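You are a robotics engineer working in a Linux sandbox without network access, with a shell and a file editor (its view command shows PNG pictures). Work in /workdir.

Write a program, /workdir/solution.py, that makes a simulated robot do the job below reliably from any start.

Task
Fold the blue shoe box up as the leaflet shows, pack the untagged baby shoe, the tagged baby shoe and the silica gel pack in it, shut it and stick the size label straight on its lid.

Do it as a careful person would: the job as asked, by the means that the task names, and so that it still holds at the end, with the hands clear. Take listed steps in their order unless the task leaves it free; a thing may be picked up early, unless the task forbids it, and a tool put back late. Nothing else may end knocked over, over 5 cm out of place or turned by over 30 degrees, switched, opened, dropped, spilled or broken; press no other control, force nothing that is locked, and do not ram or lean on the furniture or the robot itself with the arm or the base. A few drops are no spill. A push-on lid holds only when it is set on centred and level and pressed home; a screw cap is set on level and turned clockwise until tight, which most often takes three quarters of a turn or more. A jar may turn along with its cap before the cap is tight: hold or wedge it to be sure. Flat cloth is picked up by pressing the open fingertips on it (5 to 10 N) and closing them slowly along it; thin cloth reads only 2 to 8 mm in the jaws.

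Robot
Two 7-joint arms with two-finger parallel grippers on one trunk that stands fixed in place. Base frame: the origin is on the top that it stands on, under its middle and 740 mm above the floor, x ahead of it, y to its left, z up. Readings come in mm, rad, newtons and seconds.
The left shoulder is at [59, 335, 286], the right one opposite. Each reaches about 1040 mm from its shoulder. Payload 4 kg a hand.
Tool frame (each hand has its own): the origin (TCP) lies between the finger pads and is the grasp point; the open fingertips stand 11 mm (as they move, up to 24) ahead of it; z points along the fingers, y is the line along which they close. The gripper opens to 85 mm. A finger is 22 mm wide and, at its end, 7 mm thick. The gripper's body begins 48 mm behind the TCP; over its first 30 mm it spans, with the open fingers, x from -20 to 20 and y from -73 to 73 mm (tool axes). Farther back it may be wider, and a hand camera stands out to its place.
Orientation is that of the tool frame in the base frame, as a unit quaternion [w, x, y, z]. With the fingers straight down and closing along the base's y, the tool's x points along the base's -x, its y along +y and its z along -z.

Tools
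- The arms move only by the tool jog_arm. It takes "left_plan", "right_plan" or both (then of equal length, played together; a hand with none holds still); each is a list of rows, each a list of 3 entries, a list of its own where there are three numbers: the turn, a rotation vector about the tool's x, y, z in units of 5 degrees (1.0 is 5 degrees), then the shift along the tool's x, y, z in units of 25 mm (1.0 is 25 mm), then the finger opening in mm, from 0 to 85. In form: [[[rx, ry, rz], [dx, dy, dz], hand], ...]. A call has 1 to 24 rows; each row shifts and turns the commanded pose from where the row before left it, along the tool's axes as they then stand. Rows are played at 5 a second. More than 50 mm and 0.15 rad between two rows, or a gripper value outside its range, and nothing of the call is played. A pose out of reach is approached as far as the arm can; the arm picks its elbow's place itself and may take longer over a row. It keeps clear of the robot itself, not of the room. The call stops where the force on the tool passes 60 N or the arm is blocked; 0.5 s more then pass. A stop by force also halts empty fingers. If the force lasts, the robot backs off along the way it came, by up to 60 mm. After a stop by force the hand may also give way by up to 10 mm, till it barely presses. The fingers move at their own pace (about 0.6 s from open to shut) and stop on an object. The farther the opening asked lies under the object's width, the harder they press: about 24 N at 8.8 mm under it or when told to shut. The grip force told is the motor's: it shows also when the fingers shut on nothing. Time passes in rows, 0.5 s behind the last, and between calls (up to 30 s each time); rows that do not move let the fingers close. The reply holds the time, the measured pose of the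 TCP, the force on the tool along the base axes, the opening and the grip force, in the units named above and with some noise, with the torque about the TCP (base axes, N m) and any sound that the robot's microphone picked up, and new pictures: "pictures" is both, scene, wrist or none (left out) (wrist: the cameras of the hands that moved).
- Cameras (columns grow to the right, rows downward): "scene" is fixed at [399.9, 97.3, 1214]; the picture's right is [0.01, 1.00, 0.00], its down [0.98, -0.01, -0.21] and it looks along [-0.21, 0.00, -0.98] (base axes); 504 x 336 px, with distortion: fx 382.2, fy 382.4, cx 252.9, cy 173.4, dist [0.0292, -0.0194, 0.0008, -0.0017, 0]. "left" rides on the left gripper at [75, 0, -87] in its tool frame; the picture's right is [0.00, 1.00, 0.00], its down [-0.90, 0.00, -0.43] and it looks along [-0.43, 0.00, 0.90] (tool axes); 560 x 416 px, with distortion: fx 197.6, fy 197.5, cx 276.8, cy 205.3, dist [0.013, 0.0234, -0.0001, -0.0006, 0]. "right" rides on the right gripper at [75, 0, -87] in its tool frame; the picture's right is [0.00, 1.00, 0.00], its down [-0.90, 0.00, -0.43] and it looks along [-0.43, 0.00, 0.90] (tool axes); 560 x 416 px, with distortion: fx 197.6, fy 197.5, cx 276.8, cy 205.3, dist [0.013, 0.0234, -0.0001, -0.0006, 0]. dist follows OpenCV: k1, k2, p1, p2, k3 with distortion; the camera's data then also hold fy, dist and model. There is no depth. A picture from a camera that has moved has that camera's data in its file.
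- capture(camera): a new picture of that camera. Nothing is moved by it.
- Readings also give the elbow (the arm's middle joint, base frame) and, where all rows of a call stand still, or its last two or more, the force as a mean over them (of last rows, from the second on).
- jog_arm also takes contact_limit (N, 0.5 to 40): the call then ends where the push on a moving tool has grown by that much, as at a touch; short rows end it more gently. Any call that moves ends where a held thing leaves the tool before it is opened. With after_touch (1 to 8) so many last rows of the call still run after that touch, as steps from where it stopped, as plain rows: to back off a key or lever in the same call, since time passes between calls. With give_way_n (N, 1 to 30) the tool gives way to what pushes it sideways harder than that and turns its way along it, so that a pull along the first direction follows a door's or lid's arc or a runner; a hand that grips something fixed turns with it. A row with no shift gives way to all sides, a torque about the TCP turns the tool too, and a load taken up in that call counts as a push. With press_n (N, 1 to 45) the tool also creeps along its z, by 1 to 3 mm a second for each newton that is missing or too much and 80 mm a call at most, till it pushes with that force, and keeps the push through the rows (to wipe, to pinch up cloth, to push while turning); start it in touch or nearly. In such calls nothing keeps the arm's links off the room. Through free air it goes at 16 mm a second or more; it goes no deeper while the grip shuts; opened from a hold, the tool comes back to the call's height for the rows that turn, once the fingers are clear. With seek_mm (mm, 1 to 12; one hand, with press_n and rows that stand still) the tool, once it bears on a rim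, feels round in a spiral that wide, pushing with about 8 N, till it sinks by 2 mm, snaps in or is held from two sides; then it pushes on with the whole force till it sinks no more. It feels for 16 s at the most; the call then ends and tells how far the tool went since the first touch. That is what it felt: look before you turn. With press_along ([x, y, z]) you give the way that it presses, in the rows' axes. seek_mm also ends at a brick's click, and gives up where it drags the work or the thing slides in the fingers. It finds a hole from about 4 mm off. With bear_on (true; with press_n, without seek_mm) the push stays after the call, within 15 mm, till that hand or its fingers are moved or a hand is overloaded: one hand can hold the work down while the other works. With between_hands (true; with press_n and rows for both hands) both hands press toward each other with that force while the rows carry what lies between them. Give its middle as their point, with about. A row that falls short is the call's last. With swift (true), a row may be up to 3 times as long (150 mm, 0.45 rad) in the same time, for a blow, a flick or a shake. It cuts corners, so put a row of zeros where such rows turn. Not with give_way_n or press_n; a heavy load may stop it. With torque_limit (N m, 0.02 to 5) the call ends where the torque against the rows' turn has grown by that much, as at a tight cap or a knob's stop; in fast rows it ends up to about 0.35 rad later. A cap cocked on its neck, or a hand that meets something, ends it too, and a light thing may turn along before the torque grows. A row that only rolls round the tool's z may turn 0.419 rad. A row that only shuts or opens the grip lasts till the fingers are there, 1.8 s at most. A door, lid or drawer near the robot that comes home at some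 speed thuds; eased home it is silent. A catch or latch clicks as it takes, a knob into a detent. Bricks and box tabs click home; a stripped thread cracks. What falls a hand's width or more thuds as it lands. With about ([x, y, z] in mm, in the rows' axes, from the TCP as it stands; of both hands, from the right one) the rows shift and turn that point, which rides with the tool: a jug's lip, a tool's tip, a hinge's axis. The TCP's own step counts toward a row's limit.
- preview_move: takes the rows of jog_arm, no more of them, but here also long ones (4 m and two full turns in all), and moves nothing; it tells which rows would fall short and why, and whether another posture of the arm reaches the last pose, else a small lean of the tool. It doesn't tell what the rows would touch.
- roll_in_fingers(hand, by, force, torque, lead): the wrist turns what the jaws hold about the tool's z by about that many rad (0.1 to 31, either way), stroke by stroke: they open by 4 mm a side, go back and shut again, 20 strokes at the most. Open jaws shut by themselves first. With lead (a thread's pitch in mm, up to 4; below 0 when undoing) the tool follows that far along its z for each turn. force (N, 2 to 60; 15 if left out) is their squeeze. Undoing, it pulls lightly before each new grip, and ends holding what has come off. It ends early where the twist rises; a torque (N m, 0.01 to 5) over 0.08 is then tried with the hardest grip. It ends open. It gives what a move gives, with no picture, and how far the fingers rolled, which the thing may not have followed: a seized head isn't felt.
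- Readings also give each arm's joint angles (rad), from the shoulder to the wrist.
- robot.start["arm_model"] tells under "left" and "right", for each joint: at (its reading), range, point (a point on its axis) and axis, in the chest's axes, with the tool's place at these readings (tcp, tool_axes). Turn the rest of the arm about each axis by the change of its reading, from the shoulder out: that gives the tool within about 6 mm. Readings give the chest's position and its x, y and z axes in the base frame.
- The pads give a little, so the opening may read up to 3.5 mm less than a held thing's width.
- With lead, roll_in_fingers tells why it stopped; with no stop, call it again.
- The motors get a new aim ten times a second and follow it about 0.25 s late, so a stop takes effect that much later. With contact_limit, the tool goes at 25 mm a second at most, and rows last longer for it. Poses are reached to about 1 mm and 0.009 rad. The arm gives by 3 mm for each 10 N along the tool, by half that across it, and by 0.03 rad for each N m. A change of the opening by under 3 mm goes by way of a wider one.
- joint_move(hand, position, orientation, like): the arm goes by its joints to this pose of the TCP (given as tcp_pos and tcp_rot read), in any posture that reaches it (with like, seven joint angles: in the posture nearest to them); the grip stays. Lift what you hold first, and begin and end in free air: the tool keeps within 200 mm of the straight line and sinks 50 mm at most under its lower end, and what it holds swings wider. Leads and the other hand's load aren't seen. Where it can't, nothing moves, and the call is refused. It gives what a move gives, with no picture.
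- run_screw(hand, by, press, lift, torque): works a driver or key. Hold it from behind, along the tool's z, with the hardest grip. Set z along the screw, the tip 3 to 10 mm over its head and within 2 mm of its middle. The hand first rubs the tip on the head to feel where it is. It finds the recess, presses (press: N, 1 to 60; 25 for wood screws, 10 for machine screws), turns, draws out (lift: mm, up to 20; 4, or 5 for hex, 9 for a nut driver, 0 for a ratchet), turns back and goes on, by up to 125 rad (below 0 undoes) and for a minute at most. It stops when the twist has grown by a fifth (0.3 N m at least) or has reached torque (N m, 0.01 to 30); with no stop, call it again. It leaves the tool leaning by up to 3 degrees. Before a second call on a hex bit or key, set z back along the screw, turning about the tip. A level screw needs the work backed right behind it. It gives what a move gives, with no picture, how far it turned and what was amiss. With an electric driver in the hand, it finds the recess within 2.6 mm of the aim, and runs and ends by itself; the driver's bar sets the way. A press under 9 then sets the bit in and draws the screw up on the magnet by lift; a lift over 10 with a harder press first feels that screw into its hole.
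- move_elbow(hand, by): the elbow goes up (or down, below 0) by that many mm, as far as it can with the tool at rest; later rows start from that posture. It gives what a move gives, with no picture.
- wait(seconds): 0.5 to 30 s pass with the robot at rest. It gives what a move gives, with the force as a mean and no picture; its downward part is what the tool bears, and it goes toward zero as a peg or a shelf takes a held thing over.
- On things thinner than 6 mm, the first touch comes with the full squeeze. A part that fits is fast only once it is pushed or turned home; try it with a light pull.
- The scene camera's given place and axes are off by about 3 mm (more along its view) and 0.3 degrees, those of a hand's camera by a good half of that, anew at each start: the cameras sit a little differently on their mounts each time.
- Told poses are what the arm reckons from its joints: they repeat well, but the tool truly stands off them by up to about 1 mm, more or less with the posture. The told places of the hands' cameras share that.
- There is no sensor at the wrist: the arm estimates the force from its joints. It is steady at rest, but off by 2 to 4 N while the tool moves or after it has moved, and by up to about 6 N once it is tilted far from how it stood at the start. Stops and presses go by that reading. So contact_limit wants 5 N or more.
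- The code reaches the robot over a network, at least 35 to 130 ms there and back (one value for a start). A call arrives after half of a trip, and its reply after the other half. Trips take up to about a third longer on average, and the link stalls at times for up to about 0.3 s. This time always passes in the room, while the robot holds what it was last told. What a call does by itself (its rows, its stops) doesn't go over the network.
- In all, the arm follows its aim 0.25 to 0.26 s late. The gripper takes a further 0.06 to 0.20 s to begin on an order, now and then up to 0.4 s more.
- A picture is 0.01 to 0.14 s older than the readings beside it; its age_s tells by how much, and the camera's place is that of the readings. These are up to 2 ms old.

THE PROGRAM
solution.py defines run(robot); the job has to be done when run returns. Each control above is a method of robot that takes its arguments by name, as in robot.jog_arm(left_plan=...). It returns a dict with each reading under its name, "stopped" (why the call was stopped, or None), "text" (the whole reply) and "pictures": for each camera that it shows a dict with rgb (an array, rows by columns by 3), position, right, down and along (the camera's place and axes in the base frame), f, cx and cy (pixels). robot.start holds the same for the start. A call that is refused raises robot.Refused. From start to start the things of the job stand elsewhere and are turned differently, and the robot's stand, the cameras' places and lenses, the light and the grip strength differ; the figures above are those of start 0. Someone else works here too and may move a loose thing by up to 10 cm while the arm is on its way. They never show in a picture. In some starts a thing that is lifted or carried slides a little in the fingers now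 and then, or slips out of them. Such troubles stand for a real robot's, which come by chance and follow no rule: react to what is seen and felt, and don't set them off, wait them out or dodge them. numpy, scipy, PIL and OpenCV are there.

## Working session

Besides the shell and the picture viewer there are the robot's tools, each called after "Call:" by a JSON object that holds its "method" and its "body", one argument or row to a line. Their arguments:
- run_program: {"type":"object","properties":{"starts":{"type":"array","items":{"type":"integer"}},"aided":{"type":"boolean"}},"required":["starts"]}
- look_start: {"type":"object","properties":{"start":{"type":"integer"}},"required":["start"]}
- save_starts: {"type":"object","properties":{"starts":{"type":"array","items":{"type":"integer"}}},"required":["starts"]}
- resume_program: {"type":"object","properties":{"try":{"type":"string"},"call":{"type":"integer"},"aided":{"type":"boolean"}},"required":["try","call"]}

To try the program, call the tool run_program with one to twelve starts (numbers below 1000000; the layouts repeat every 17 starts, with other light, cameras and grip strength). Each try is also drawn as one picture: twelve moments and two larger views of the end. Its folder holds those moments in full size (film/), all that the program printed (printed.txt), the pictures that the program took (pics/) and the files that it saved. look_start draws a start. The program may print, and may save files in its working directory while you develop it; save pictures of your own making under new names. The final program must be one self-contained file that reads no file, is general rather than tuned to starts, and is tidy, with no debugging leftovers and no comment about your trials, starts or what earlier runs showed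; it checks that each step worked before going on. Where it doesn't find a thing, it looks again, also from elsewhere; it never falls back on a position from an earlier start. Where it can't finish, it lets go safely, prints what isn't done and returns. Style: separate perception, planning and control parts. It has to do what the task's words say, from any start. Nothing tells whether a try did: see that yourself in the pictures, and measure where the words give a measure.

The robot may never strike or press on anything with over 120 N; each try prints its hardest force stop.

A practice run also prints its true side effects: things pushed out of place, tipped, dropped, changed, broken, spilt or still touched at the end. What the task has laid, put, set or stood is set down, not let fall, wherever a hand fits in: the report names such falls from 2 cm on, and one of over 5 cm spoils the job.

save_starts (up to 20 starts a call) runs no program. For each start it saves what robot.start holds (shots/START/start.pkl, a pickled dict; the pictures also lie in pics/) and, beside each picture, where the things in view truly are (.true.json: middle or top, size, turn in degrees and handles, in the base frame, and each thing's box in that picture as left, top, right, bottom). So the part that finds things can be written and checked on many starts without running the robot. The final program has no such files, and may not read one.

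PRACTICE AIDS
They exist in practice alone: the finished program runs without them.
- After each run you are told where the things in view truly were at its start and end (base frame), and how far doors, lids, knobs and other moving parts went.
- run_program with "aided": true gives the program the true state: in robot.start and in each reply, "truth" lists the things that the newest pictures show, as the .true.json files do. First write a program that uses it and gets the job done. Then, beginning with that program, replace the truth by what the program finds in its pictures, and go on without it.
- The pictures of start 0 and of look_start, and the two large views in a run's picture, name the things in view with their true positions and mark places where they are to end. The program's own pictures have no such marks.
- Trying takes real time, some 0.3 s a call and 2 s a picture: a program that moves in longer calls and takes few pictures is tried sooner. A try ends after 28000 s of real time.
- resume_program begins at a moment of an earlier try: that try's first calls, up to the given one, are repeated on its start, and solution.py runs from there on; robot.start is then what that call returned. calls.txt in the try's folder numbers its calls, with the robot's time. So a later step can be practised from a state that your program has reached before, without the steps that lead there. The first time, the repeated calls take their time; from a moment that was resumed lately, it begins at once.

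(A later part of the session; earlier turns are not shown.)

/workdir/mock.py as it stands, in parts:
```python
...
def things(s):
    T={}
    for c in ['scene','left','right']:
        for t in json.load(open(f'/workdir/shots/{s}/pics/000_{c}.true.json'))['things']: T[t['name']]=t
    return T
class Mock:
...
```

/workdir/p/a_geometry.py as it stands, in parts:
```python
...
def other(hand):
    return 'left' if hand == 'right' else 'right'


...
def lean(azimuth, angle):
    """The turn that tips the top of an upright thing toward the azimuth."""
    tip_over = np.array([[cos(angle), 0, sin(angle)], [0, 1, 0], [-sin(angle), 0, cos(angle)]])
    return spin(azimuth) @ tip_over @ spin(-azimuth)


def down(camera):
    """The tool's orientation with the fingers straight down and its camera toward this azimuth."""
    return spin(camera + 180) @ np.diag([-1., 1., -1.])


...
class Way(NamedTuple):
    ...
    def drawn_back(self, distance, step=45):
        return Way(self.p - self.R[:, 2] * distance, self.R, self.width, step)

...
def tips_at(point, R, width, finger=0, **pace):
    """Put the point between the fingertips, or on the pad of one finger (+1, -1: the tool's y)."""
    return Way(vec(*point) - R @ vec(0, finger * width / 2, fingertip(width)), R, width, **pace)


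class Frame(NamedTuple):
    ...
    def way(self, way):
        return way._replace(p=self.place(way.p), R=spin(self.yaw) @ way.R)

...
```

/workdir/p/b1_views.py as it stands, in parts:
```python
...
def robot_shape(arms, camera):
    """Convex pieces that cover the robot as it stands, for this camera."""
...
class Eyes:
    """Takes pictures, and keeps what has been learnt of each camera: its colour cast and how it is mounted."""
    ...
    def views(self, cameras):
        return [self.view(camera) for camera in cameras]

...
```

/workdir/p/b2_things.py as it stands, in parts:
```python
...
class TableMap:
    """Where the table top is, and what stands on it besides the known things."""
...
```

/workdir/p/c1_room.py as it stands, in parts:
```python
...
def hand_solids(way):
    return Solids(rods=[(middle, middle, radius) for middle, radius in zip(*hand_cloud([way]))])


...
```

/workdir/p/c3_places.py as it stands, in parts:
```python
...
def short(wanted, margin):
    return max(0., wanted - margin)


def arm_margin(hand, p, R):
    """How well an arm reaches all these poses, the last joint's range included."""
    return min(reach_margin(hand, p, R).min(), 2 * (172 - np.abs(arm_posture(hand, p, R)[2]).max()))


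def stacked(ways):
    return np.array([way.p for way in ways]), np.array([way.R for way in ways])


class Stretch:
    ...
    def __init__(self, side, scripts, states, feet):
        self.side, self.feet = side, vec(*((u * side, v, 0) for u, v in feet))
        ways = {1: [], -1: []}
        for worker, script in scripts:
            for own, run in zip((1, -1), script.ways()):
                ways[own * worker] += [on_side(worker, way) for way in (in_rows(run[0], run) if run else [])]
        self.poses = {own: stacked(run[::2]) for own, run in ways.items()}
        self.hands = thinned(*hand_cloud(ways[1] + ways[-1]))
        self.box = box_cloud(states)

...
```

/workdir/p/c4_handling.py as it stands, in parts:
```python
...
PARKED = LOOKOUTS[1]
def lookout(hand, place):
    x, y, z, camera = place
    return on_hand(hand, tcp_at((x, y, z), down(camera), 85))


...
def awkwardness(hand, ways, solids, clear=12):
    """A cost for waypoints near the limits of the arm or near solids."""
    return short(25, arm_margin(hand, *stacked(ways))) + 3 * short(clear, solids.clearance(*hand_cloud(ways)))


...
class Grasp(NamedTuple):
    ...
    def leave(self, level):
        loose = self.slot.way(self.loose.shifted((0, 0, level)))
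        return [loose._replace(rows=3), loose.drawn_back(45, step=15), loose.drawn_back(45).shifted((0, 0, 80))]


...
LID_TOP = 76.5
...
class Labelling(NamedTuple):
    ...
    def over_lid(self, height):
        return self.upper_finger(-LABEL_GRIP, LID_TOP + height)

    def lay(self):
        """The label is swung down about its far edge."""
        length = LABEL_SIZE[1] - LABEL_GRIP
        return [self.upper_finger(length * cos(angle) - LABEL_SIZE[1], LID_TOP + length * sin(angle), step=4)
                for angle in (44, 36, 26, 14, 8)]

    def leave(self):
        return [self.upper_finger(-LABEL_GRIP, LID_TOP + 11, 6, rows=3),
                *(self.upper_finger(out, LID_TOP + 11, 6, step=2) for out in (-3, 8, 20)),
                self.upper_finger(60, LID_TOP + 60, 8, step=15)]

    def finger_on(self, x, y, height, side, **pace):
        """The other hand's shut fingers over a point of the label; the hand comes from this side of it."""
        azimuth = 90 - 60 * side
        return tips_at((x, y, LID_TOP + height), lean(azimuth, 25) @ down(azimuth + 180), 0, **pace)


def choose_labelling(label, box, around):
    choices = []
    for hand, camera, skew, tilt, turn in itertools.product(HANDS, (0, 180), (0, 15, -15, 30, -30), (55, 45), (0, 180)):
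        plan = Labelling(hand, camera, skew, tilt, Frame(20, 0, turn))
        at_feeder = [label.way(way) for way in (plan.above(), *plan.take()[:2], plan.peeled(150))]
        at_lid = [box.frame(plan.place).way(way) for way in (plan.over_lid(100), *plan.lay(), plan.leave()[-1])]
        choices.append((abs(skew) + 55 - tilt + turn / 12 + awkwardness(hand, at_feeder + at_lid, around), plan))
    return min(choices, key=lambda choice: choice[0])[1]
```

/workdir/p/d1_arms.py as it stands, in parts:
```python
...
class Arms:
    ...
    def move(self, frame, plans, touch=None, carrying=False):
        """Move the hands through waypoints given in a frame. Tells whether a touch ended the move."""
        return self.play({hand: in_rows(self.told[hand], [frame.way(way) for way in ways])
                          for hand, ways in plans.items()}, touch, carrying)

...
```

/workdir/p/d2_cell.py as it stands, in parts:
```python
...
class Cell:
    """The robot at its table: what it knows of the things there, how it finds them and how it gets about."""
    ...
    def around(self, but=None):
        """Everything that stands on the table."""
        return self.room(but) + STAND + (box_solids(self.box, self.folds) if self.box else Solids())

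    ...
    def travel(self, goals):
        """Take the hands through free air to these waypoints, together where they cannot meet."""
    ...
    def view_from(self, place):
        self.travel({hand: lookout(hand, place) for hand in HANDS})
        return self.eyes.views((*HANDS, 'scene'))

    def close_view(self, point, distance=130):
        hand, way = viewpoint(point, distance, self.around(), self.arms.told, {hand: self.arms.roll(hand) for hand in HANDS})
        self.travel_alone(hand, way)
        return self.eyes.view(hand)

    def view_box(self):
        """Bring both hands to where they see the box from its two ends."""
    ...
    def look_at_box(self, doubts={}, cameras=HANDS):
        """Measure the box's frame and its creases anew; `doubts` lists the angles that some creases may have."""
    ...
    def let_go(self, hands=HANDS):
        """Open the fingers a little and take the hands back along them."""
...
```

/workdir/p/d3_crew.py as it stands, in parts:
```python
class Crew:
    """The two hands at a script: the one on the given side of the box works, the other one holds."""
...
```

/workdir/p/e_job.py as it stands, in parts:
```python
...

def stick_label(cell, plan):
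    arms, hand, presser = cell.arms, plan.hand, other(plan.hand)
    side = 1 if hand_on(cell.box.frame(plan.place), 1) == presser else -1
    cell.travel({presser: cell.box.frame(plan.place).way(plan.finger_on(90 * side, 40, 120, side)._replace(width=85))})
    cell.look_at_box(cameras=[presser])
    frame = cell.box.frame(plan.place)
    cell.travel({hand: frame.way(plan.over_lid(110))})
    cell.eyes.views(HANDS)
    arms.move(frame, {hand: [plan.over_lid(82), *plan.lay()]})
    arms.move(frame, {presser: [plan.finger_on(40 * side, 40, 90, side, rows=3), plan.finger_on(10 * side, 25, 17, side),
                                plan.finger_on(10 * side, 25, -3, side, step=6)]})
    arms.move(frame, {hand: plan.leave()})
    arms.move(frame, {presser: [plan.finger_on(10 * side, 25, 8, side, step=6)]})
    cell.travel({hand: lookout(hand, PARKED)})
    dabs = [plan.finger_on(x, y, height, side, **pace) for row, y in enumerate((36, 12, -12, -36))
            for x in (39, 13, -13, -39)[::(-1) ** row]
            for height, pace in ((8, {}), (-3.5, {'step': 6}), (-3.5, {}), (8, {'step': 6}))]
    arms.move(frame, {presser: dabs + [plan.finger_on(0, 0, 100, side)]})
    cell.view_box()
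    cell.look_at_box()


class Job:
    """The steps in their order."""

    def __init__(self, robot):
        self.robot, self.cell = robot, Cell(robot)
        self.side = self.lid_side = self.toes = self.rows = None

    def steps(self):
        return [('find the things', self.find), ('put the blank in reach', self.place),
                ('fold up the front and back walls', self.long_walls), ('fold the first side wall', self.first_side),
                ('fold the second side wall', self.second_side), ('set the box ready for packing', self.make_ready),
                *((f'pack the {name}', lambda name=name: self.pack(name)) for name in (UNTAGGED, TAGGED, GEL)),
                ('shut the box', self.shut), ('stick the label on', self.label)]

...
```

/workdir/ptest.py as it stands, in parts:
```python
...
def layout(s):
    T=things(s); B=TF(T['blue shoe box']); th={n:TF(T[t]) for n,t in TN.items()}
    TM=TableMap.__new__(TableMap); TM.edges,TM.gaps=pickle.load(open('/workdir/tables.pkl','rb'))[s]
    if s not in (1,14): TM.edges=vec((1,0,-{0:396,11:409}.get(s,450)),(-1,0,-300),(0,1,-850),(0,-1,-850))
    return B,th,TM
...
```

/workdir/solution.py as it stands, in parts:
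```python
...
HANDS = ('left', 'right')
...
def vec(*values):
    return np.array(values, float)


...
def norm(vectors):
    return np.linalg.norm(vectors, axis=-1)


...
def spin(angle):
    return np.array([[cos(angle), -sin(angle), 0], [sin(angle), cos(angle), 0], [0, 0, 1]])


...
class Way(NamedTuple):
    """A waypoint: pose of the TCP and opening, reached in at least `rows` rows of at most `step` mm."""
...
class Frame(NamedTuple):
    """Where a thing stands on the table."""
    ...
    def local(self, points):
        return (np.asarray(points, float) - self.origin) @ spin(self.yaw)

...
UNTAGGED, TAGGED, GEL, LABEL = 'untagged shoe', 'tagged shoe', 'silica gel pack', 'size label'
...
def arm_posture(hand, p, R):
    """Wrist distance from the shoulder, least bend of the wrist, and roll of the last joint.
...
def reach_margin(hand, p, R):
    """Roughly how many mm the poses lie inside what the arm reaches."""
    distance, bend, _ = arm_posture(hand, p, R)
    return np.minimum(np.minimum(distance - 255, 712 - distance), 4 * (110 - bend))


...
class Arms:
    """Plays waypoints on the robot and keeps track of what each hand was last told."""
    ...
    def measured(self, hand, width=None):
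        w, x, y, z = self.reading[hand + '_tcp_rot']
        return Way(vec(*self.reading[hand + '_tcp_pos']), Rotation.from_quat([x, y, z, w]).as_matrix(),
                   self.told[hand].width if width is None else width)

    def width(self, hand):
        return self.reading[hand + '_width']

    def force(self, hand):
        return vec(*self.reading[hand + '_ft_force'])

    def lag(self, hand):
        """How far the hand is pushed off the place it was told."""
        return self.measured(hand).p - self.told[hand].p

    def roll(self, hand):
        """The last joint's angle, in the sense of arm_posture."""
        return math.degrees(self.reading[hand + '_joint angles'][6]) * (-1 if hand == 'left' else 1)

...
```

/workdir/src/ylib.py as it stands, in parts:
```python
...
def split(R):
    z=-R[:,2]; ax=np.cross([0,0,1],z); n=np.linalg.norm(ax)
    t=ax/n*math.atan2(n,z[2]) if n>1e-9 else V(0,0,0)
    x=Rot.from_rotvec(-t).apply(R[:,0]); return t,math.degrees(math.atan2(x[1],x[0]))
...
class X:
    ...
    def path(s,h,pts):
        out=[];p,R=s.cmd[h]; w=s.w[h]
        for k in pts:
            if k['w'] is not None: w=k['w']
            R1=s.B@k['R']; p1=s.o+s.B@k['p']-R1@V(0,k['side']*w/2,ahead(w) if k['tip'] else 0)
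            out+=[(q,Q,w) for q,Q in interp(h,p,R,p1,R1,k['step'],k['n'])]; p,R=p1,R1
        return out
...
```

```bash
cd /workdir; cat > dev/addon.py <<'E'

# ---------------- development only ----------------
import pickle, time, traceback, base64, zlib
np.set_printoptions(precision=1, suppress=True, linewidth=220)
class D:
    log=None; T={}; seen=[]; n=0; pics=0; looks=[]; cell=None; t=0
def LOG(*a): print(*a, file=D.log, flush=True)
TN={UNTAGGED:'untagged baby shoe',TAGGED:'tagged baby shoe',GEL:'silica gel pack',LABEL:'size label'}
TF=lambda t:Frame(t['centre'][0],t['centre'][1],t['yaw'])
def ERR(F,T,per=360): return vec(*T.local(F.origin)[:2],(F.yaw-T.yaw+per/2)%per-per/2)
def AB(k): return k if isinstance(k,str) else ('r' if k[1]>0 else 'l')+''.join(w[0] for w in k[0].split())
def true_angles():
    a={}
    for k in D.seen:
        t=D.T[k]
        if 'now' in t and k.startswith('blue shoe box '):
            w=k[14:].split(); s={'left':-1,'right':1}.get(w[0]); r=' '.join(w[1:] if s else w)
            name={'outer wall':'outer','inner wall':'inner','wall top':'top','front wall':'front','back wall':'back'}.get(r,r)
            name='wing' if 'wing' in name or 'dust' in name or (s and 'flap' in name) else 'flap' if 'flap' in name else name
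            a[(name,s) if s else name]=t['now']
    return a
class Proxy:
    def __init__(s,r): s.r=r; s.start=r.start; s.Refused=r.Refused; s.note(r.start)
    def note(s,r):
        if r.get('truth'):
            D.seen=list({*(D.seen if s.__dict__.get('last')=='capture' else []),*(t['name'] for t in r['truth'])})
            for t in r['truth']: D.T[t['name']]=t
    def __getattr__(s,name):
        def call(**k):
            D.n+=1; r=getattr(s.r,name)(**k); s.note(r); s.last=name; D.t=r.get('time_s',D.t)
            if name=='capture': D.pics+=1
            extra=[l for l in r['text'].split('\n') if not l.startswith(('left_','right_','chest','time_s','left joints','right joints','stops so far'))]
            if extra and name!='capture': LOG('   !',D.n,extra)
            return r
        return call
def wrapm(cls,name):
    def deco(f):
        old=getattr(cls,name); setattr(cls,name,lambda self,*a,**k:f(old,self,*a,**k))
    return deco
@wrapm(Arms,'play')
def _(old,s,paths,*a,**k):
    who=[f for f in traceback.extract_stack() if f.name not in ('_','<lambda>','play','move','work','hold','travel','approach','travel_alone','both')][-1]
    trav=any(f.name=='travel' for f in traceback.extract_stack())
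    try: return old(s,paths,*a,**k)
    finally:
        B=spin(D.cell.box.yaw if D.cell.box else 0)
        LOG(' %d t%.0f %s%s %d'%(D.n,D.t,who.name,'>' if trav else '',max(map(len,paths.values()))),*['%s %s'%(h[0],s.told[h].p.round()) +' r%.0f'%s.roll(h) if trav else '%s e%s F%s w%.1f r%.0f'%(h[0],s.lag(h)@B,(s.force(h)@B).round(),s.width(h),s.roll(h)) for h in paths])
@wrapm(Eyes,'view')
def _(old,s,camera,picture=None):
    v=old(s,camera,picture); c=D.cell
    D.looks.append(dict(camera=camera,index=D.pics if picture is None else 0,call=D.n,cover=[np.float32(p) for p in robot_shape(s.arms,camera)],cast=s.casts.get(camera,0),mounts=dict(s.mounts),
        box=c.box and tuple(c.box),folds=dict(c.folds),things={k:tuple(f) for k,f in c.things.items()},truth=copy.deepcopy(D.T),angles=true_angles(),way=tuple(s.arms.measured(camera,s.arms.width(camera))) if camera in HANDS else None))
    return v
_fit=fit
def fit(*a,**k):
    D.fit=_fit(*a,**k); return D.fit
@wrapm(Cell,'look_at_box')
def _(old,s,doubts={},cameras=HANDS):
    before=s.box; t=time.process_time(); first=len(D.looks); prior=dict(s.folds)
    try: d=old(s,doubts,cameras)
    except Trouble:
        if not ASSIST: raise
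        d={**{k:0 for k in CREASE_PLAY},**s.folds}; LOG('  LOST')
    D.looks[first].update(doubts=doubts,count=len(D.looks)-first,prior=prior)
    T=D.T.get('blue shoe box'); A=true_angles(); e=ERR(s.box,TF(T)) if T else vec(0,0,0)
    LOG('  LOOK#%d %s moved%s err%s%s q%.2f n%d %.1fs'%(first,who(),ERR(s.box,before),e,'' if 'blue shoe box' in D.seen else '(old)',D.fit.quality,D.fit.support,time.process_time()-t),
        *['%s%s=%.0f/%s'%(AB(k),'?'*(k in doubts),v,'%.0f'%A[k] if k in A else '-') for k,v in d.items() if k in doubts or abs(v)>8 or abs(A.get(k,0))>8], 'tilt%s'%T['tilt'] if T and T['tilt'] else '')
    if ASSIST and T:
        if 'blue shoe box' in D.seen and (norm(e[:2])>3 or abs(e[2])>2): s.box=TF(T); LOG('  ASSIST frame')
        for k in doubts:
            if k in A and abs(A[k]-d[k])>12: d[k]=s.folds[k]=A[k]; LOG('  ASSIST',AB(k))
    return d
def who(): return [f for f in traceback.extract_stack() if f.name not in ('_','<lambda>','who')][-1].name
@wrapm(Cell,'recognise')
def _(old,s,name,views,near):
    ok=old(s,name,views,near); T=D.T.get(TN[name])
    LOG('  SEE#%d'%(len(D.looks)-1),name,ok,ok and (vec(*s.things[name]),T and ERR(s.things[name],TF(T),180 if name==GEL else 360)),T and (T['centre'],T['yaw'],T['tilt']))
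    return ok
@wrapm(Cell,'let_go')
def _(old,s,*a):
    import sys; LOG('  TROUBLE',repr(sys.exc_info()[1]),[f.name for f in traceback.extract_tb(sys.exc_info()[2])][1:])
    s.eyes.views((*HANDS,'scene')); LOG('  state#%d'%(len(D.looks)-3),{AB(k):round(v) for k,v in true_angles().items() if abs(v)>4})
    if not RETRY: raise KeyboardInterrupt
    return old(s,*a)
def logged(name):
    old=globals()[name]
    def f(*a,**k):
        t=time.process_time(); r=old(*a,**k); LOG('  PLAN',name,FMT[name](r),'%.0fs'%(time.process_time()-t)); return r
    globals()[name]=f
FMT={'choose_place':lambda r:(r[0].side,r[1] and vec(*r[1][-1])),'choose_packing':str,'choose_labelling':str,'pusher':lambda r:(r[0],r[1]['press'][-1].p)}
for _n in FMT: logged(_n)
def state(job):
    c=job.cell
    return dict(n=D.n,told={h:tuple(w) for h,w in c.arms.told.items()},casts=c.eyes.casts,mounts=c.eyes.mounts,box=c.box and tuple(c.box),folds=c.folds,things={k:tuple(f) for k,f in c.things.items()},
        table=c.table and (c.table.edges,[np.uint8(np.minimum(g,250)) for g in c.table.gaps]),job={k:v for k,v in job.__dict__.items() if k not in('robot','cell')},T=D.T)
def restore(job,d):
    c=job.cell; D.n=d['n']; D.T=d['T']; c.arms.told={h:Way(*w) for h,w in d['told'].items()}; c.eyes.casts.update(d['casts']); c.eyes.mounts.update(d['mounts'])
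    c.box=d['box'] and Frame(*d['box']); c.folds=d['folds']; c.things={k:Frame(*f) for k,f in d['things'].items()}; job.__dict__.update(d['job'])
    if d['table']: c.table=TableMap.__new__(TableMap); c.table.edges=d['table'][0]; c.table.gaps=[g*1. for g in d['table'][1]]
def run(robot):
    D.log=open('log.txt','w'); robot=Proxy(robot); job=Job(robot); D.cell=job.cell; steps=job.steps()
    if STATE: restore(job,pickle.loads(zlib.decompress(base64.b64decode(STATE))))
    try:
        for i,(name,step) in list(enumerate(steps))[FIRST:LAST+1]:
            open('state%d.z'%i,'wb').write(zlib.compress(pickle.dumps(state(job)))); LOG('== %d %s call %d t%.0f'%(i,name,D.n,D.t))
            try: step()
            except (Trouble,robot.Refused) as e:
                print('stopped in',i,name,repr(e)); job.cell.let_go(); return
            T=D.T.get('blue shoe box')
            if T and i==0: LOG('  blank',ERR(job.cell.box,TF(T)),job.cell.eyes.casts,job.cell.eyes.mounts)
            if T and i>5: LOG('  INBOX',*['%s %s z%s tilt%s'%(n[:5],ERR(TF(D.T[t]),TF(T)),D.T[t]['foot_top_z'],D.T[t]['tilt']) for n,t in TN.items() if t in D.T and norm(ERR(TF(D.T[t]),TF(T))[:2])<150])
        open('state%d.z'%(LAST+1),'wb').write(zlib.compress(pickle.dumps(state(job)))); LOG('== END call %d t%.0f'%(D.n,D.t)); print('end')
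    except KeyboardInterrupt: print('stopped',i,name)
    except Exception: LOG(traceback.format_exc()); print('crash',i,traceback.format_exc()[-300:])
    finally: open('looks.z','wb').write(zlib.compress(pickle.dumps(D.looks)))
E
cat > build.py <<'E'
import sys,os,base64,pickle,zlib,argparse
a=argparse.ArgumentParser(); a.add_argument('--final',action='store_true'); a.add_argument('--assist',action='store_true'); a.add_argument('--noretry',action='store_true')
a.add_argument('--run'); a.add_argument('--first',type=int,default=0); a.add_argument('--last',type=int,default=10); a.add_argument('--extra'); a.add_argument('--out',default='solution.py'); a=a.parse_args()
src=''.join(open('/workdir/p/'+f).read().strip('\n')+'\n\n\n' for f in sorted(os.listdir('/workdir/p')) if f.endswith('.py')).rstrip('\n')+'\n'
if not a.final:
    st=None
    if a.run:
        z=open(f'/workdir/runs/{a.run}/state{a.first}.z','rb').read(); st=base64.b64encode(z).decode(); print('resume',a.run,'call',pickle.loads(zlib.decompress(z))['n'])
    src+=f'\nASSIST={a.assist}; RETRY={not a.noretry}; FIRST={a.first}; LAST={a.last}; STATE={st!r}\n'+open('/workdir/dev/addon.py').read()+(open(a.extra).read() if a.extra else '')
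compile(src,'s','exec'); open('/workdir/'+a.out,'w').write(src); print(len(src.split('\n')),'lines')
E
cat > mtest.py <<'E'
# offline crash test of the whole job with a kinematic mock and stubbed perception
import sys,os,time,pickle,numpy as np; sys.path.insert(0,'/workdir'); os.chdir('/tmp')
import solution as S, ptest, mock
for n in map(int,sys.argv[1:]):
    r=mock.Mock(n); B,th,TM=ptest.layout(n); real=S.Cell.__dict__['survey']
    def survey(c,p):
        c.view_from(S.LOOKOUTS[0]); c.view_from(S.LOOKOUTS[1]); c.box=S.Frame(*B); c.table=TM; c.view_box()
        for k,f in th.items(): c.close_view(f.origin+(0,0,25)); c.things[k]=S.Frame(*f)
    S.Cell.survey=survey
    def look(c,doubts={},cameras=0):
        return {k:(0 if S.who() in('look',) and 0 else 90) if k in doubts and max(doubts[k])>92 or k in doubts and k[0] in('outer',) else 0 for k in S.CREASE_PLAY}
    S.Cell.look_at_box=look; S.Cell.recognise=lambda *a:True; S.expect_fold=S.expect_held=lambda *a:0; S.Crew.expect_card=lambda *a,**k:0
    S.Arms.lag=lambda s,h:-3*S.vec(1,1,1); S.Eyes.view=lambda *a:None
    oj=r.jog_arm
    def jog(**k): x=oj(**k); x['text']='click'; return x
    r.jog_arm=jog; t=time.time(); S.D.n=0
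    S.run(r); print(n,'robot %.0fs calls %d cpu %.0fs'%(r.r['time_s'],r.calls,time.time()-t))
    for h in S.HANDS:
        p=np.array([a for a,b,c in r.trace[h]]); R=np.array([b for a,b,c in r.trace[h]]); print('  ',h,'reach %.0f roll %.0f'%(S.reach_margin(h,p,R).min(),abs(S.arm_posture(h,p,R)[2]).max()))
    os.system('grep -E "PLAN|TROUBLE|Error|==" /tmp/log.txt' if len(sys.argv)==2 else 'grep -E "PLAN choose_(pack|lab)|TROUBLE|Error" /tmp/log.txt')
E
python3 build.py --assist && python3 mtest.py 16
```

```text
2163 lines
== 0 find the things call 0 t0
== 1 put the blank in reach call 9 t31
  PLAN choose_place (1, array([415.,  25.,  90.])) 3s
  PLAN pusher ('left', array([ 0.  , 40.  ,  9.67])) 0s
== 2 fold up the front and back walls call 15 t47
== 3 fold the first side wall call 42 t112
== 4 fold the second side wall call 65 t173
  PLAN choose_place (-1, array([415.,  50.,  90.])) 0s
== 5 set the box ready for packing call 93 t248
  PLAN choose_place (1, array([295., 125.,  80.])) 2s
  PLAN choose_packing (-1, {'untagged shoe': 1, 'tagged shoe': -1, 'silica gel pack': 0}) 1s
== 6 pack the untagged shoe call 99 t262
== 7 pack the tagged shoe call 105 t277
== 8 pack the silica gel pack call 112 t296
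== 9 shut the box call 118 t310
== 10 stick the label on call 134 t362
  PLAN choose_labelling Labelling(hand='left', camera=0, skew=0, tilt=45, place=Frame(x=20, y=0, yaw=0)) 0s
== END call 184 t450
end
16 robot 450s calls 168 cpu 16s
   left reach -10 roll 161
   right reach 4 roll 170
```

```bash
cd /workdir; python3 build.py --assist --noretry; (python3 mtest.py 0 1 2 3 4 5 6 7 2>&1 | cut -c1-170)
```

```text
2163 lines
  PLAN choose_packing (-1, {'untagged shoe': 1, 'tagged shoe': -1, 'silica gel pack': 0}) 1s
  PLAN choose_labelling Labelling(hand='left', camera=0, skew=0, tilt=45, place=Frame(x=20, y=0, yaw=0)) 0s
  PLAN choose_packing (1, {'untagged shoe': -1, 'tagged shoe': 1, 'silica gel pack': 0}) 1s
  PLAN choose_labelling Labelling(hand='left', camera=0, skew=0, tilt=55, place=Frame(x=20, y=0, yaw=0)) 0s
  PLAN choose_packing (-1, {'untagged shoe': 1, 'tagged shoe': -1, 'silica gel pack': 0}) 1s
  PLAN choose_labelling Labelling(hand='left', camera=0, skew=15, tilt=55, place=Frame(x=20, y=0, yaw=0)) 0s
  PLAN choose_packing (-1, {'untagged shoe': 1, 'tagged shoe': -1, 'silica gel pack': 0}) 1s
  PLAN choose_labelling Labelling(hand='left', camera=0, skew=15, tilt=55, place=Frame(x=20, y=0, yaw=0)) 0s
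  PLAN choose_packing (1, {'untagged shoe': -1, 'tagged shoe': 1, 'silica gel pack': 0}) 1s
  PLAN choose_labelling Labelling(hand='left', camera=0, skew=0, tilt=45, place=Frame(x=20, y=0, yaw=0)) 0s
  PLAN choose_packing (-1, {'untagged shoe': -1, 'tagged shoe': 1, 'silica gel pack': 0}) 1s
  PLAN choose_labelling Labelling(hand='left', camera=0, skew=0, tilt=45, place=Frame(x=20, y=0, yaw=0)) 0s
  PLAN choose_packing (1, {'untagged shoe': 1, 'tagged shoe': -1, 'silica gel pack': 0}) 1s
  PLAN choose_labelling Labelling(hand='left', camera=0, skew=0, tilt=45, place=Frame(x=20, y=0, yaw=0)) 0s
  PLAN choose_packing (-1, {'untagged shoe': 1, 'tagged shoe': -1, 'silica gel pack': 0}) 1s
  PLAN choose_labelling Labelling(hand='left', camera=0, skew=0, tilt=45, place=Frame(x=20, y=0, yaw=0)) 0s
end
0 robot 450s calls 166 cpu 18s
   left reach -10 roll 158
   right reach 16 roll 179
end
1 robot 462s calls 170 cpu 24s
   left reach -41 roll 180
   right reach 5 roll 159
end
2 robot 445s calls 165 cpu 19s
   left reach 28 roll 174
   right reach -55 roll 160
end
3 robot 451s calls 166 cpu 17s
   left reach 14 roll 173
   right reach -55 roll 160
end
4 robot 436s calls 163 cpu 18s
   left reach -10 roll 170
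   right reach 23 roll 172
end
5 robot 436s calls 163 cpu 20s
   left reach -14 roll 151
   right reach -48 roll 179
end
6 robot 439s calls 163 cpu 16s
   left reach -17 roll 155
   right reach -52 roll 180
end
7 robot 439s calls 163 cpu 17s
   left reach -10 roll 166
   right reach 4 roll 170
```

```bash
cd /workdir; python3 - <<'E'
s=open('dev/addon.py').read()
s=s.replace("""    try: return old(s,paths,*a,**k)
    finally:
""","""    for h,path in paths.items():
        m=reach_margin(h,*stacked(path)); r=np.abs(arm_posture(h,*stacked(path))[2])
        if m.min()<-3 or r.max()>172: LOG('  TIGHT',who.name,'travel'*trav,h,'reach %.0f at %d/%d'%(m.min(),m.argmin(),len(m)),path[m.argmin()].p.round(),vec(*arm_posture(h,path[m.argmin()].p,path[m.argmin()].R)).round(),'roll %.0f at %d'%(r.max(),r.argmax()))
    try: return old(s,paths,*a,**k)
    finally:
""")
open('dev/addon.py','w').write(s)
s=open('mtest.py').read()
s=s.replace("""'grep -E "PLAN choose_(pack|lab)|TROUBLE|Error" /tmp/log.txt'""","""'grep -E "TIGHT|TROUBLE|Error" /tmp/log.txt'""").replace("S.run(r); print(n,","S.run(r); print(n,").replace("    for h in S.HANDS:\n        p=","    sys.stdout.flush()\n    for h in ():\n        p=")
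open('mtest.py','w').write(s)
E
python3 build.py --assist --noretry; python3 mtest.py 0 2 5 16 | cut -c1-170
```

```text
2166 lines
end
0 robot 450s calls 166 cpu 7s
  TIGHT fold_back_wall  right reach 97 at 20/21 [314.  56.  53.] [352.  -2.   8.] roll 179 at 5
  TIGHT shut_lid  left reach -10 at 4/8 [386. 205. 130.] [622. 113.   4.] roll 4 at 4
end
2 robot 445s calls 165 cpu 7s
  TIGHT fold_back_wall  left reach 71 at 1/21 [288.   0.  34.] [326.   1. 138.] roll 174 at 5
  TIGHT shut_lid  right reach -21 at 4/8 [ 401. -205.  130.] [637. 115.  -4.] roll 4 at 4
  TIGHT stick_label  right reach -40 at 8/9 [ 280. -129.   95.] [215.  -8. 155.] roll 155 at 8
  TIGHT stick_label  right reach -38 at 0/2 [ 280. -129.  101.] [217.  -6. 150.] roll 150 at 0
  TIGHT stick_label  right reach -55 at 21/100 [ 274. -160.   95.] [200.  -8. 160.] roll 160 at 21
end
5 robot 436s calls 163 cpu 8s
  TIGHT lift_edge  right reach 157 at 6/7 [302.  78.  73.] [412.  19. 177.] roll 177 at 6
  TIGHT fold_back_wall  right reach 156 at 0/21 [301.  81.  54.] [ 411.   16. -179.] roll 179 at 3
  TIGHT change_hold  right reach -48 at 10/41 [370. 153.  31.] [740. 122. 146.] roll 146 at 10
  TIGHT shut_lid  left reach -14 at 4/8 [401. 255. 130.] [624. 113.  -0.] roll 6 at 7
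end
16 robot 450s calls 168 cpu 7s
  TIGHT shut_lid  left reach -10 at 4/8 [386. 205. 130.] [622. 113.   4.] roll 4 at 4
```

```bash
cd /workdir; python3 - <<'E'
def sub(f,a,b):
    s=open(f).read(); assert s.count(a)==1,(f,a,s.count(a)); open(f,'w').write(s.replace(a,b))
sub('p/c3_places.py',"stacked(run[::2])","stacked(run)")
s=open('p/c4_handling.py').read()
a=s.index("    def finger_on("); b=s.index("def choose_labelling")
s=s[:a].rstrip()+"\n\n\n"+s[b:]+'''

class Dabbing(NamedTuple):
    """The other hand's shut fingers pin the label's far half down and then press it on all over."""
    R: np.ndarray

    def over(self, x, y, height, **pace):
        return tips_at((x, y, LID_TOP + height), self.R, 0, **pace)

    def above(self):
        return self.over(0, 25, 20).drawn_back(130)

    def pin(self):
        return [self.over(0, 25, 17), self.over(0, 25, -3, step=6)]

    def dabs(self):
        spots = [(x, y) for row, y in enumerate((36, 12, -12, -36)) for x in (39, 13, -13, -39)[::(-1) ** row]]
        return [self.over(0, 25, 8, step=6), *(way for spot in spots for way in (
            self.over(*spot, 8), self.over(*spot, -3.5, step=6), self.over(*spot, -3.5), self.over(*spot, 8, step=6))), self.above()]


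def choose_dabbing(plan, box, around):
    frame, hand = box.frame(plan.place), other(plan.hand)
    solids = sum((hand_solids(frame.way(way)) for way in (plan.over_lid(110), *plan.lay()[::2])), around)
    choices = []
    for camera, (azimuth, tilt) in itertools.product(range(0, 360, 30), [(0, 0), *itertools.product(range(0, 360, 30), (12, 25))]):
        dabbing = Dabbing(lean(azimuth, tilt) @ down(camera))
        cost = awkwardness(hand, [frame.way(way) for way in (dabbing.above(), dabbing.over(0, 25, 40))], solids, 45) \\
            + short(25, arm_margin(hand, *stacked([frame.way(dabbing.over(x, y, 0)) for x in (-39, 39) for y in (-36, 36)])))
        choices.append((cost + tilt / 3, dabbing))
    return min(choices, key=lambda choice: choice[0])[1]
'''
open('p/c4_handling.py','w').write(s)
s=open('p/e_job.py').read()
a=s.index("def stick_label"); b=s.index("class Job:")
s=s[:a]+'''def stick_label(cell, plan):
    arms, hand, presser = cell.arms, plan.hand, other(plan.hand)
    dabbing = choose_dabbing(plan, cell.box, cell.around())
    cell.travel({presser: cell.box.frame(plan.place).way(dabbing.above()._replace(width=85))})
    cell.look_at_box(cameras=[presser])
    frame = cell.box.frame(plan.place)
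    cell.travel({hand: frame.way(plan.over_lid(110))})
    cell.eyes.views(HANDS)
    arms.move(frame, {hand: [plan.over_lid(82), *plan.lay()]})
    cell.eyes.views(HANDS)
    arms.move(frame, {presser: [dabbing.above()._replace(rows=3), *dabbing.pin()]})
    arms.move(frame, {hand: plan.leave()})
    cell.travel({hand: lookout(hand, PARKED)})
    arms.move(frame, {presser: dabbing.dabs()})
    cell.view_box()
    cell.look_at_box()


'''+s[b:]
open('p/e_job.py','w').write(s)
E
python3 build.py --assist --noretry; python3 mtest.py 2 5 16 | cut -c1-170
```

```text
2188 lines
end
2 robot 444s calls 163 cpu 8s
  TIGHT fold_back_wall  left reach 93 at 1/21 [318.   0.  34.] [348.   4. 149.] roll 172 at 5
  TIGHT shut_lid  right reach -10 at 4/8 [ 386. -205.  130.] [622. 113.  -4.] roll 4 at 4
end
5 robot 444s calls 164 cpu 10s
  TIGHT lift_edge  right reach 138 at 6/7 [302.  53.  73.] [ 393.   17. -177.] roll 177 at 6
  TIGHT fold_back_wall  right reach 137 at 0/21 [301.  56.  54.] [ 392.   14. -172.] roll 179 at 4
  TIGHT change_hold  right reach -9 at 10/41 [370. 128.  31.] [721. 110. 152.] roll 152 at 10
  TIGHT shut_lid  right reach 135 at 13/23 [238. 194. 176.] [577.  62. -87.] roll 173 at 4
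end
16 robot 454s calls 168 cpu 9s
  TIGHT shut_lid  left reach -10 at 4/8 [386. 205. 130.] [622. 113.   4.] roll 4 at 4
```

Call:
{"method": "run_program", "body": {
  "starts": [16,9,0],
  "aided": true
}}

```text
start 16: the program ran to its end; ended at 134 s after 69 calls; force stops 0; side effects: none; picture: runs/056_start16/film.png
truly, at the start (base frame, mm): blue shoe box middle [276.0, 90.0, 2.0], turned 88.0 degrees; untagged baby shoe middle [356.0, -306.0, 31.0], turned -113.0 degrees; blue shoe box inside top [272.0, 90.0, 3.0], turned 88.0 degrees; tagged baby shoe middle [11.0, -168.0, 31.0], turned 103.0 degrees; silica gel pack middle [157.0, -242.0, 13.0], turned 171.0 degrees; size label middle [327.0, 458.0, 75.0], turned 124.0 degrees; shoe strap middle [363.0, -309.0, 46.0], turned to -0.0 degrees (shut 0.0, open 110.0); blue shoe box front wall middle [380.0, 87.0, 2.0], turned to 0.0 degrees (shut 90.0, open 0.0); blue shoe box right front ear middle [382.0, 222.0, 2.0], turned to -0.0 degrees (shut 90.0, open 0.0); blue shoe box left front ear middle [375.0, -48.0, 2.0], turned to -0.0 degrees (shut 90.0, open 0.0); blue shoe box right outer wall middle [280.0, 236.0, 2.0], turned to -0.0 degrees (shut 90.0, open 0.0); blue shoe box left inner wall middle [270.0, -137.0, 2.0], turned to 0.0 degrees (shut 90.0, open 0.0); blue shoe box right wall top middle [281.0, 277.0, 2.0], turned to 0.0 degrees (shut 90.0, open 0.0); blue shoe box left wall top middle [271.0, -97.0, 2.0], turned to 0.0 degrees (shut 90.0, open 0.0); blue shoe box right inner wall middle [282.0, 317.0, 2.0], turned to 0.0 degrees (shut 90.0, open 0.0); blue shoe box left outer wall middle [272.0, -56.0, 2.0], turned to -0.0 degrees (shut 90.0, open 0.0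)
truly, at the end (base frame, mm): blue shoe box middle [414.0, 30.0, 2.0], turned 89.0 degrees; untagged baby shoe middle [356.0, -306.0, 31.0], turned -113.0 degrees; blue shoe box inside top [410.0, 30.0, 3.0], turned 89.0 degrees; tagged baby shoe middle [11.0, -168.0, 31.0], turned 103.0 degrees; silica gel pack middle [157.0, -242.0, 13.0], turned 171.0 degrees; size label middle [327.0, 458.0, 75.0], turned 124.0 degrees; blue shoe box right outer wall middle [417.0, 176.0, 2.0], turned to 0.1 degrees (shut 90.0, open 0.0); blue shoe box right wall top middle [418.0, 217.0, 2.0], turned to -0.0 degrees (shut 90.0, open 0.0); blue shoe box left outer wall middle [410.0, -116.0, 2.0], turned to 0.0 degrees (shut 90.0, open 0.0); blue shoe box left wall top middle [409.0, -157.0, 2.0], turned to -0.0 degrees (shut 90.0, open 0.0); blue shoe box right inner wall middle [419.0, 257.0, 2.0], turned to -0.0 degrees (shut 90.0, open 0.0); blue shoe box left inner wall middle [408.0, -197.0, 2.0], turned to 0.0 degrees (shut 90.0, open 0.0); blue shoe box right front ear middle [520.0, 163.0, 2.0], turned to -0.0 degrees (shut 90.0, open 0.0); blue shoe box left front ear middle [513.0, -107.0, 2.0], turned to 0.0 degrees (shut 90.0, open 0.0); blue shoe box right back ear middle [314.0, 168.0, 2.0], turned to 0.0 degrees (shut 90.0, open 0.0); shoe strap middle [363.0, -309.0, 46.0], turned to -0.0 degrees (shut 0.0, open 110.0)
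truly, parts that move: shoe strap turns from 0 (shut) to 110 (open) degrees: -0 at the start, -0 to -0 on the way, -0 at the end; blue shoe box front wall turns from 90 (shut) to 0 (open) degrees: 0 at the start, 0 to 0.1 on the way, 0.1 at the end; blue shoe box right front ear turns from 90 (shut) to 0 (open) degrees: -0 at the start, -0 to -0 on the way, -0 at the end; blue shoe box left front ear turns from 90 (shut) to 0 (open) degrees: -0 at the start, -0 to -0 on the way, 0 at the end; blue shoe box right outer wall turns from 90 (shut) to 0 (open) degrees: -0 at the start, -0 to 0.1 on the way, 0.1 at the end; blue shoe box left inner wall turns from 90 (shut) to 0 (open) degrees: 0 at the start, 0 to 0 on the way, 0 at the end; blue shoe box right wall top turns from 90 (shut) to 0 (open) degrees: 0 at the start, 0 to 0 on the way, -0 at the end; blue shoe box left wall top turns from 90 (shut) to 0 (open) degrees: 0 at the start, 0 to 0 on the way, -0 at the end
stopped 1 put the blank in reach

start 9: the program ran to its end; ended at 129 s after 63 calls; force stops 0; side effects: none; picture: runs/056_start9/film.png
truly, at the start (base frame, mm): blue shoe box middle [326.0, -256.0, 2.0], turned 93.0 degrees; untagged baby shoe middle [289.0, -712.0, 31.0], turned -173.0 degrees; blue shoe box inside top [322.0, -256.0, 3.0], turned 93.0 degrees; tagged baby shoe middle [157.0, -555.0, 31.0], turned -108.0 degrees; silica gel pack middle [9.0, -506.0, 13.0], turned 41.0 degrees; size label middle [186.0, 102.0, 75.0], turned 57.0 degrees; blue shoe box right front ear middle [421.0, -115.0, 2.0], turned to -0.0 degrees (shut 90.0, open 0.0); baby shoe tag middle [182.0, -563.0, 52.0], turned to 0.0 degrees (shut -10.0, open 30.0); shoe strap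 middle [163.0, -557.0, 46.0], turned to -0.0 degrees (shut 0.0, open 110.0); blue shoe box front wall middle [430.0, -249.0, 2.0], turned to 0.0 degrees (shut 90.0, open 0.0); blue shoe box right outer wall middle [318.0, -110.0, 2.0], turned to -0.0 degrees (shut 90.0, open 0.0); blue shoe box right wall top middle [315.0, -69.0, 2.0], turned to 0.0 degrees (shut 90.0, open 0.0); shoe strap middle [290.0, -719.0, 46.0], turned to -0.0 degrees (shut 0.0, open 110.0); blue shoe box right inner wall middle [313.0, -29.0, 2.0], turned to 0.0 degrees (shut 90.0, open 0.0); blue shoe box left front ear middle [437.0, -384.0, 2.0], turned to -0.0 degrees (shut 90.0, open 0.0); blue shoe box right back ear middle [216.0, -127.0, 2.0], turned to 0.0 degrees (shut 90.0, open 0.0)
truly, at the end (base frame, mm): blue shoe box middle [399.0, -156.0, 2.0], turned 93.0 degrees; untagged baby shoe middle [289.0, -712.0, 31.0], turned -173.0 degrees; blue shoe box inside top [395.0, -156.0, 3.0], turned 93.0 degrees; tagged baby shoe middle [157.0, -555.0, 31.0], turned -108.0 degrees; silica gel pack middle [9.0, -506.0, 13.0], turned 41.0 degrees; size label middle [186.0, 102.0, 75.0], turned 57.0 degrees; blue shoe box left outer wall middle [407.0, -301.0, 2.0], turned to 0.0 degrees (shut 90.0, open 0.0); blue shoe box left wall top middle [409.0, -342.0, 2.0], turned to 0.0 degrees (shut 90.0, open 0.0); blue shoe box right outer wall middle [391.0, -10.0, 2.0], turned to 0.0 degrees (shut 90.0, open 0.0); blue shoe box right wall top middle [389.0, 31.0, 2.0], turned to 0.0 degrees (shut 90.0, open 0.0); blue shoe box right front ear middle [495.0, -15.0, 2.0], turned to 0.0 degrees (shut 90.0, open 0.0); blue shoe box right inner wall middle [387.0, 71.0, 2.0], turned to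 0.0 degrees (shut 90.0, open 0.0); blue shoe box left inner wall middle [411.0, -382.0, 2.0], turned to 0.0 degrees (shut 90.0, open 0.0); blue shoe box left front ear middle [509.0, -285.0, 2.0], turned to 0.0 degrees (shut 90.0, open 0.0); blue shoe box left back ear middle [304.0, -296.0, 2.0], turned to 0.0 degrees (shut 90.0, open 0.0); blue shoe box right back ear middle [289.0, -26.0, 2.0], turned to 0.0 degrees (shut 90.0, open 0.0)
truly, parts that move: blue shoe box right front ear turns from 90 (shut) to 0 (open) degrees: -0 at the start, -0 to -0 on the way, 0 at the end; baby shoe tag turns from -10 (shut) to 30 (open) degrees: 0 at the start, 0 to 0 on the way, 0 at the end; shoe strap turns from 0 (shut) to 110 (open) degrees: -0 at the start, -0 to -0 on the way, -0 at the end; blue shoe box front wall turns from 90 (shut) to 0 (open) degrees: 0 at the start, 0 to 0 on the way, 0 at the end; blue shoe box right outer wall turns from 90 (shut) to 0 (open) degrees: -0 at the start, -0 to -0 on the way, 0 at the end; blue shoe box right wall top turns from 90 (shut) to 0 (open) degrees: 0 at the start, 0 to 0 on the way, 0 at the end; shoe strap turns from 0 (shut) to 110 (open) degrees: -0 at the start, -0 to -0 on the way, -0 at the end; blue shoe box right inner wall turns from 90 (shut) to 0 (open) degrees: 0 at the start, 0 to 0 on the way, 0 at the end
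stopped 1 put the blank in reach

start 0: the program ran to its end; ended at 207 s after 93 calls; force stops 0; side effects: none; picture: runs/056_start0/film.png
truly, at the start (base frame, mm): blue shoe box middle [227.0, 219.0, 2.0], turned 84.0 degrees; untagged baby shoe middle [237.0, -278.0, 31.0], turned -35.0 degrees; blue shoe box inside top [223.0, 219.0, 3.0], turned 84.0 degrees; tagged baby shoe middle [230.0, -121.0, 31.0], turned 86.0 degrees; silica gel pack middle [94.0, -75.0, 13.0], turned 128.0 degrees; size label middle [261.0, 594.0, 75.0], turned 76.0 degrees; blue shoe box left front ear middle [316.0, 74.0, 2.0], turned to -0.0 degrees (shut 90.0, open 0.0); shoe strap middle [223.0, -121.0, 46.0], turned to -0.0 degrees (shut 0.0, open 110.0); baby shoe tag middle [204.0, -120.0, 52.0], turned to -0.0 degrees (shut -10.0, open 30.0); label feeder middle [225.0, 603.0, 38.0], turned 76.0 degrees; blue shoe box left wall top middle [209.0, 33.0, 2.0], turned to 0.0 degrees (shut 90.0, open 0.0); blue shoe box left outer wall middle [213.0, 74.0, 2.0], turned to -0.0 degrees (shut 90.0, open 0.0); blue shoe box left inner wall middle [205.0, -7.0, 2.0], turned to 0.0 degrees (shut 90.0, open 0.0); blue shoe box front wall middle [330.0, 209.0, 2.0], turned to 0.0 degrees (shut 90.0, open 0.0); blue shoe box right inner wall middle [249.0, 445.0, 2.0], turned to 0.0 degrees (shut 90.0, open 0.0); blue shoe box right front ear middle [343.0, 343.0, 2.0], turned to -0.0 degrees (shut 90.0, open 0.0)
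truly, at the end (base frame, mm): blue shoe box middle [367.0, 176.0, 2.0], turned 87.0 degrees; untagged baby shoe middle [237.0, -278.0, 31.0], turned -35.0 degrees; blue shoe box inside top [363.0, 176.0, 3.0], turned 87.0 degrees; tagged baby shoe middle [230.0, -121.0, 31.0], turned 86.0 degrees; silica gel pack middle [94.0, -75.0, 13.0], turned 128.0 degrees; size label middle [261.0, 594.0, 75.0], turned 76.0 degrees; blue shoe box right outer wall middle [376.0, 322.0, 2.0], turned to 0.0 degrees (shut 90.0, open 0.0); blue shoe box right wall top middle [378.0, 363.0, 2.0], turned to -0.0 degrees (shut 90.0, open 0.0); blue shoe box left outer wall middle [358.0, 30.0, 2.0], turned to 0.0 degrees (shut 90.0, open 0.0); blue shoe box left wall top middle [356.0, -10.0, 2.0], turned to -0.0 degrees (shut 90.0, open 0.0); blue shoe box left front ear middle [462.0, 35.0, 2.0], turned to 0.0 degrees (shut 90.0, open 0.0); blue shoe box right inner wall middle [381.0, 403.0, 2.0], turned to 0.0 degrees (shut 90.0, open 0.0); blue shoe box left inner wall middle [354.0, -51.0, 2.0], turned to 0.0 degrees (shut 90.0, open 0.0); blue shoe box right front ear middle [478.0, 305.0, 2.0], turned to -0.0 degrees (shut 90.0, open 0.0); blue shoe box right back ear middle [273.0, 317.0, 2.0], turned to 0.0 degrees (shut 90.0, open 0.0); blue shoe box left back ear middle [257.0, 47.0, 2.0], turned to 0.0 degrees (shut 90.0, open 0.0)
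truly, parts that move: blue shoe box left front ear turns from 90 (shut) to 0 (open) degrees: -0 at the start, -0 to -0 on the way, 0 at the end; shoe strap turns from 0 (shut) to 110 (open) degrees: -0 at the start, -0 to -0 on the way, -0 at the end; baby shoe tag turns from -10 (shut) to 30 (open) degrees: -0 at the start, -0 to -0 on the way, -0 at the end; blue shoe box left wall top turns from 90 (shut) to 0 (open) degrees: 0 at the start, 0 to 0 on the way, -0 at the end; blue shoe box left outer wall turns from 90 (shut) to 0 (open) degrees: -0 at the start, -0 to -0 on the way, 0 at the end; blue shoe box left inner wall turns from 90 (shut) to 0 (open) degrees: 0 at the start, 0 to 0 on the way, 0 at the end; blue shoe box front wall turns from 90 (shut) to 0 (open) degrees: 0 at the start, 0 to 0.1 on the way, 0.1 at the end; blue shoe box right inner wall turns from 90 (shut) to 0 (open) degrees: 0 at the start, 0 to 0 on the way, 0 at the end
stopped 1 put the blank in reach
```

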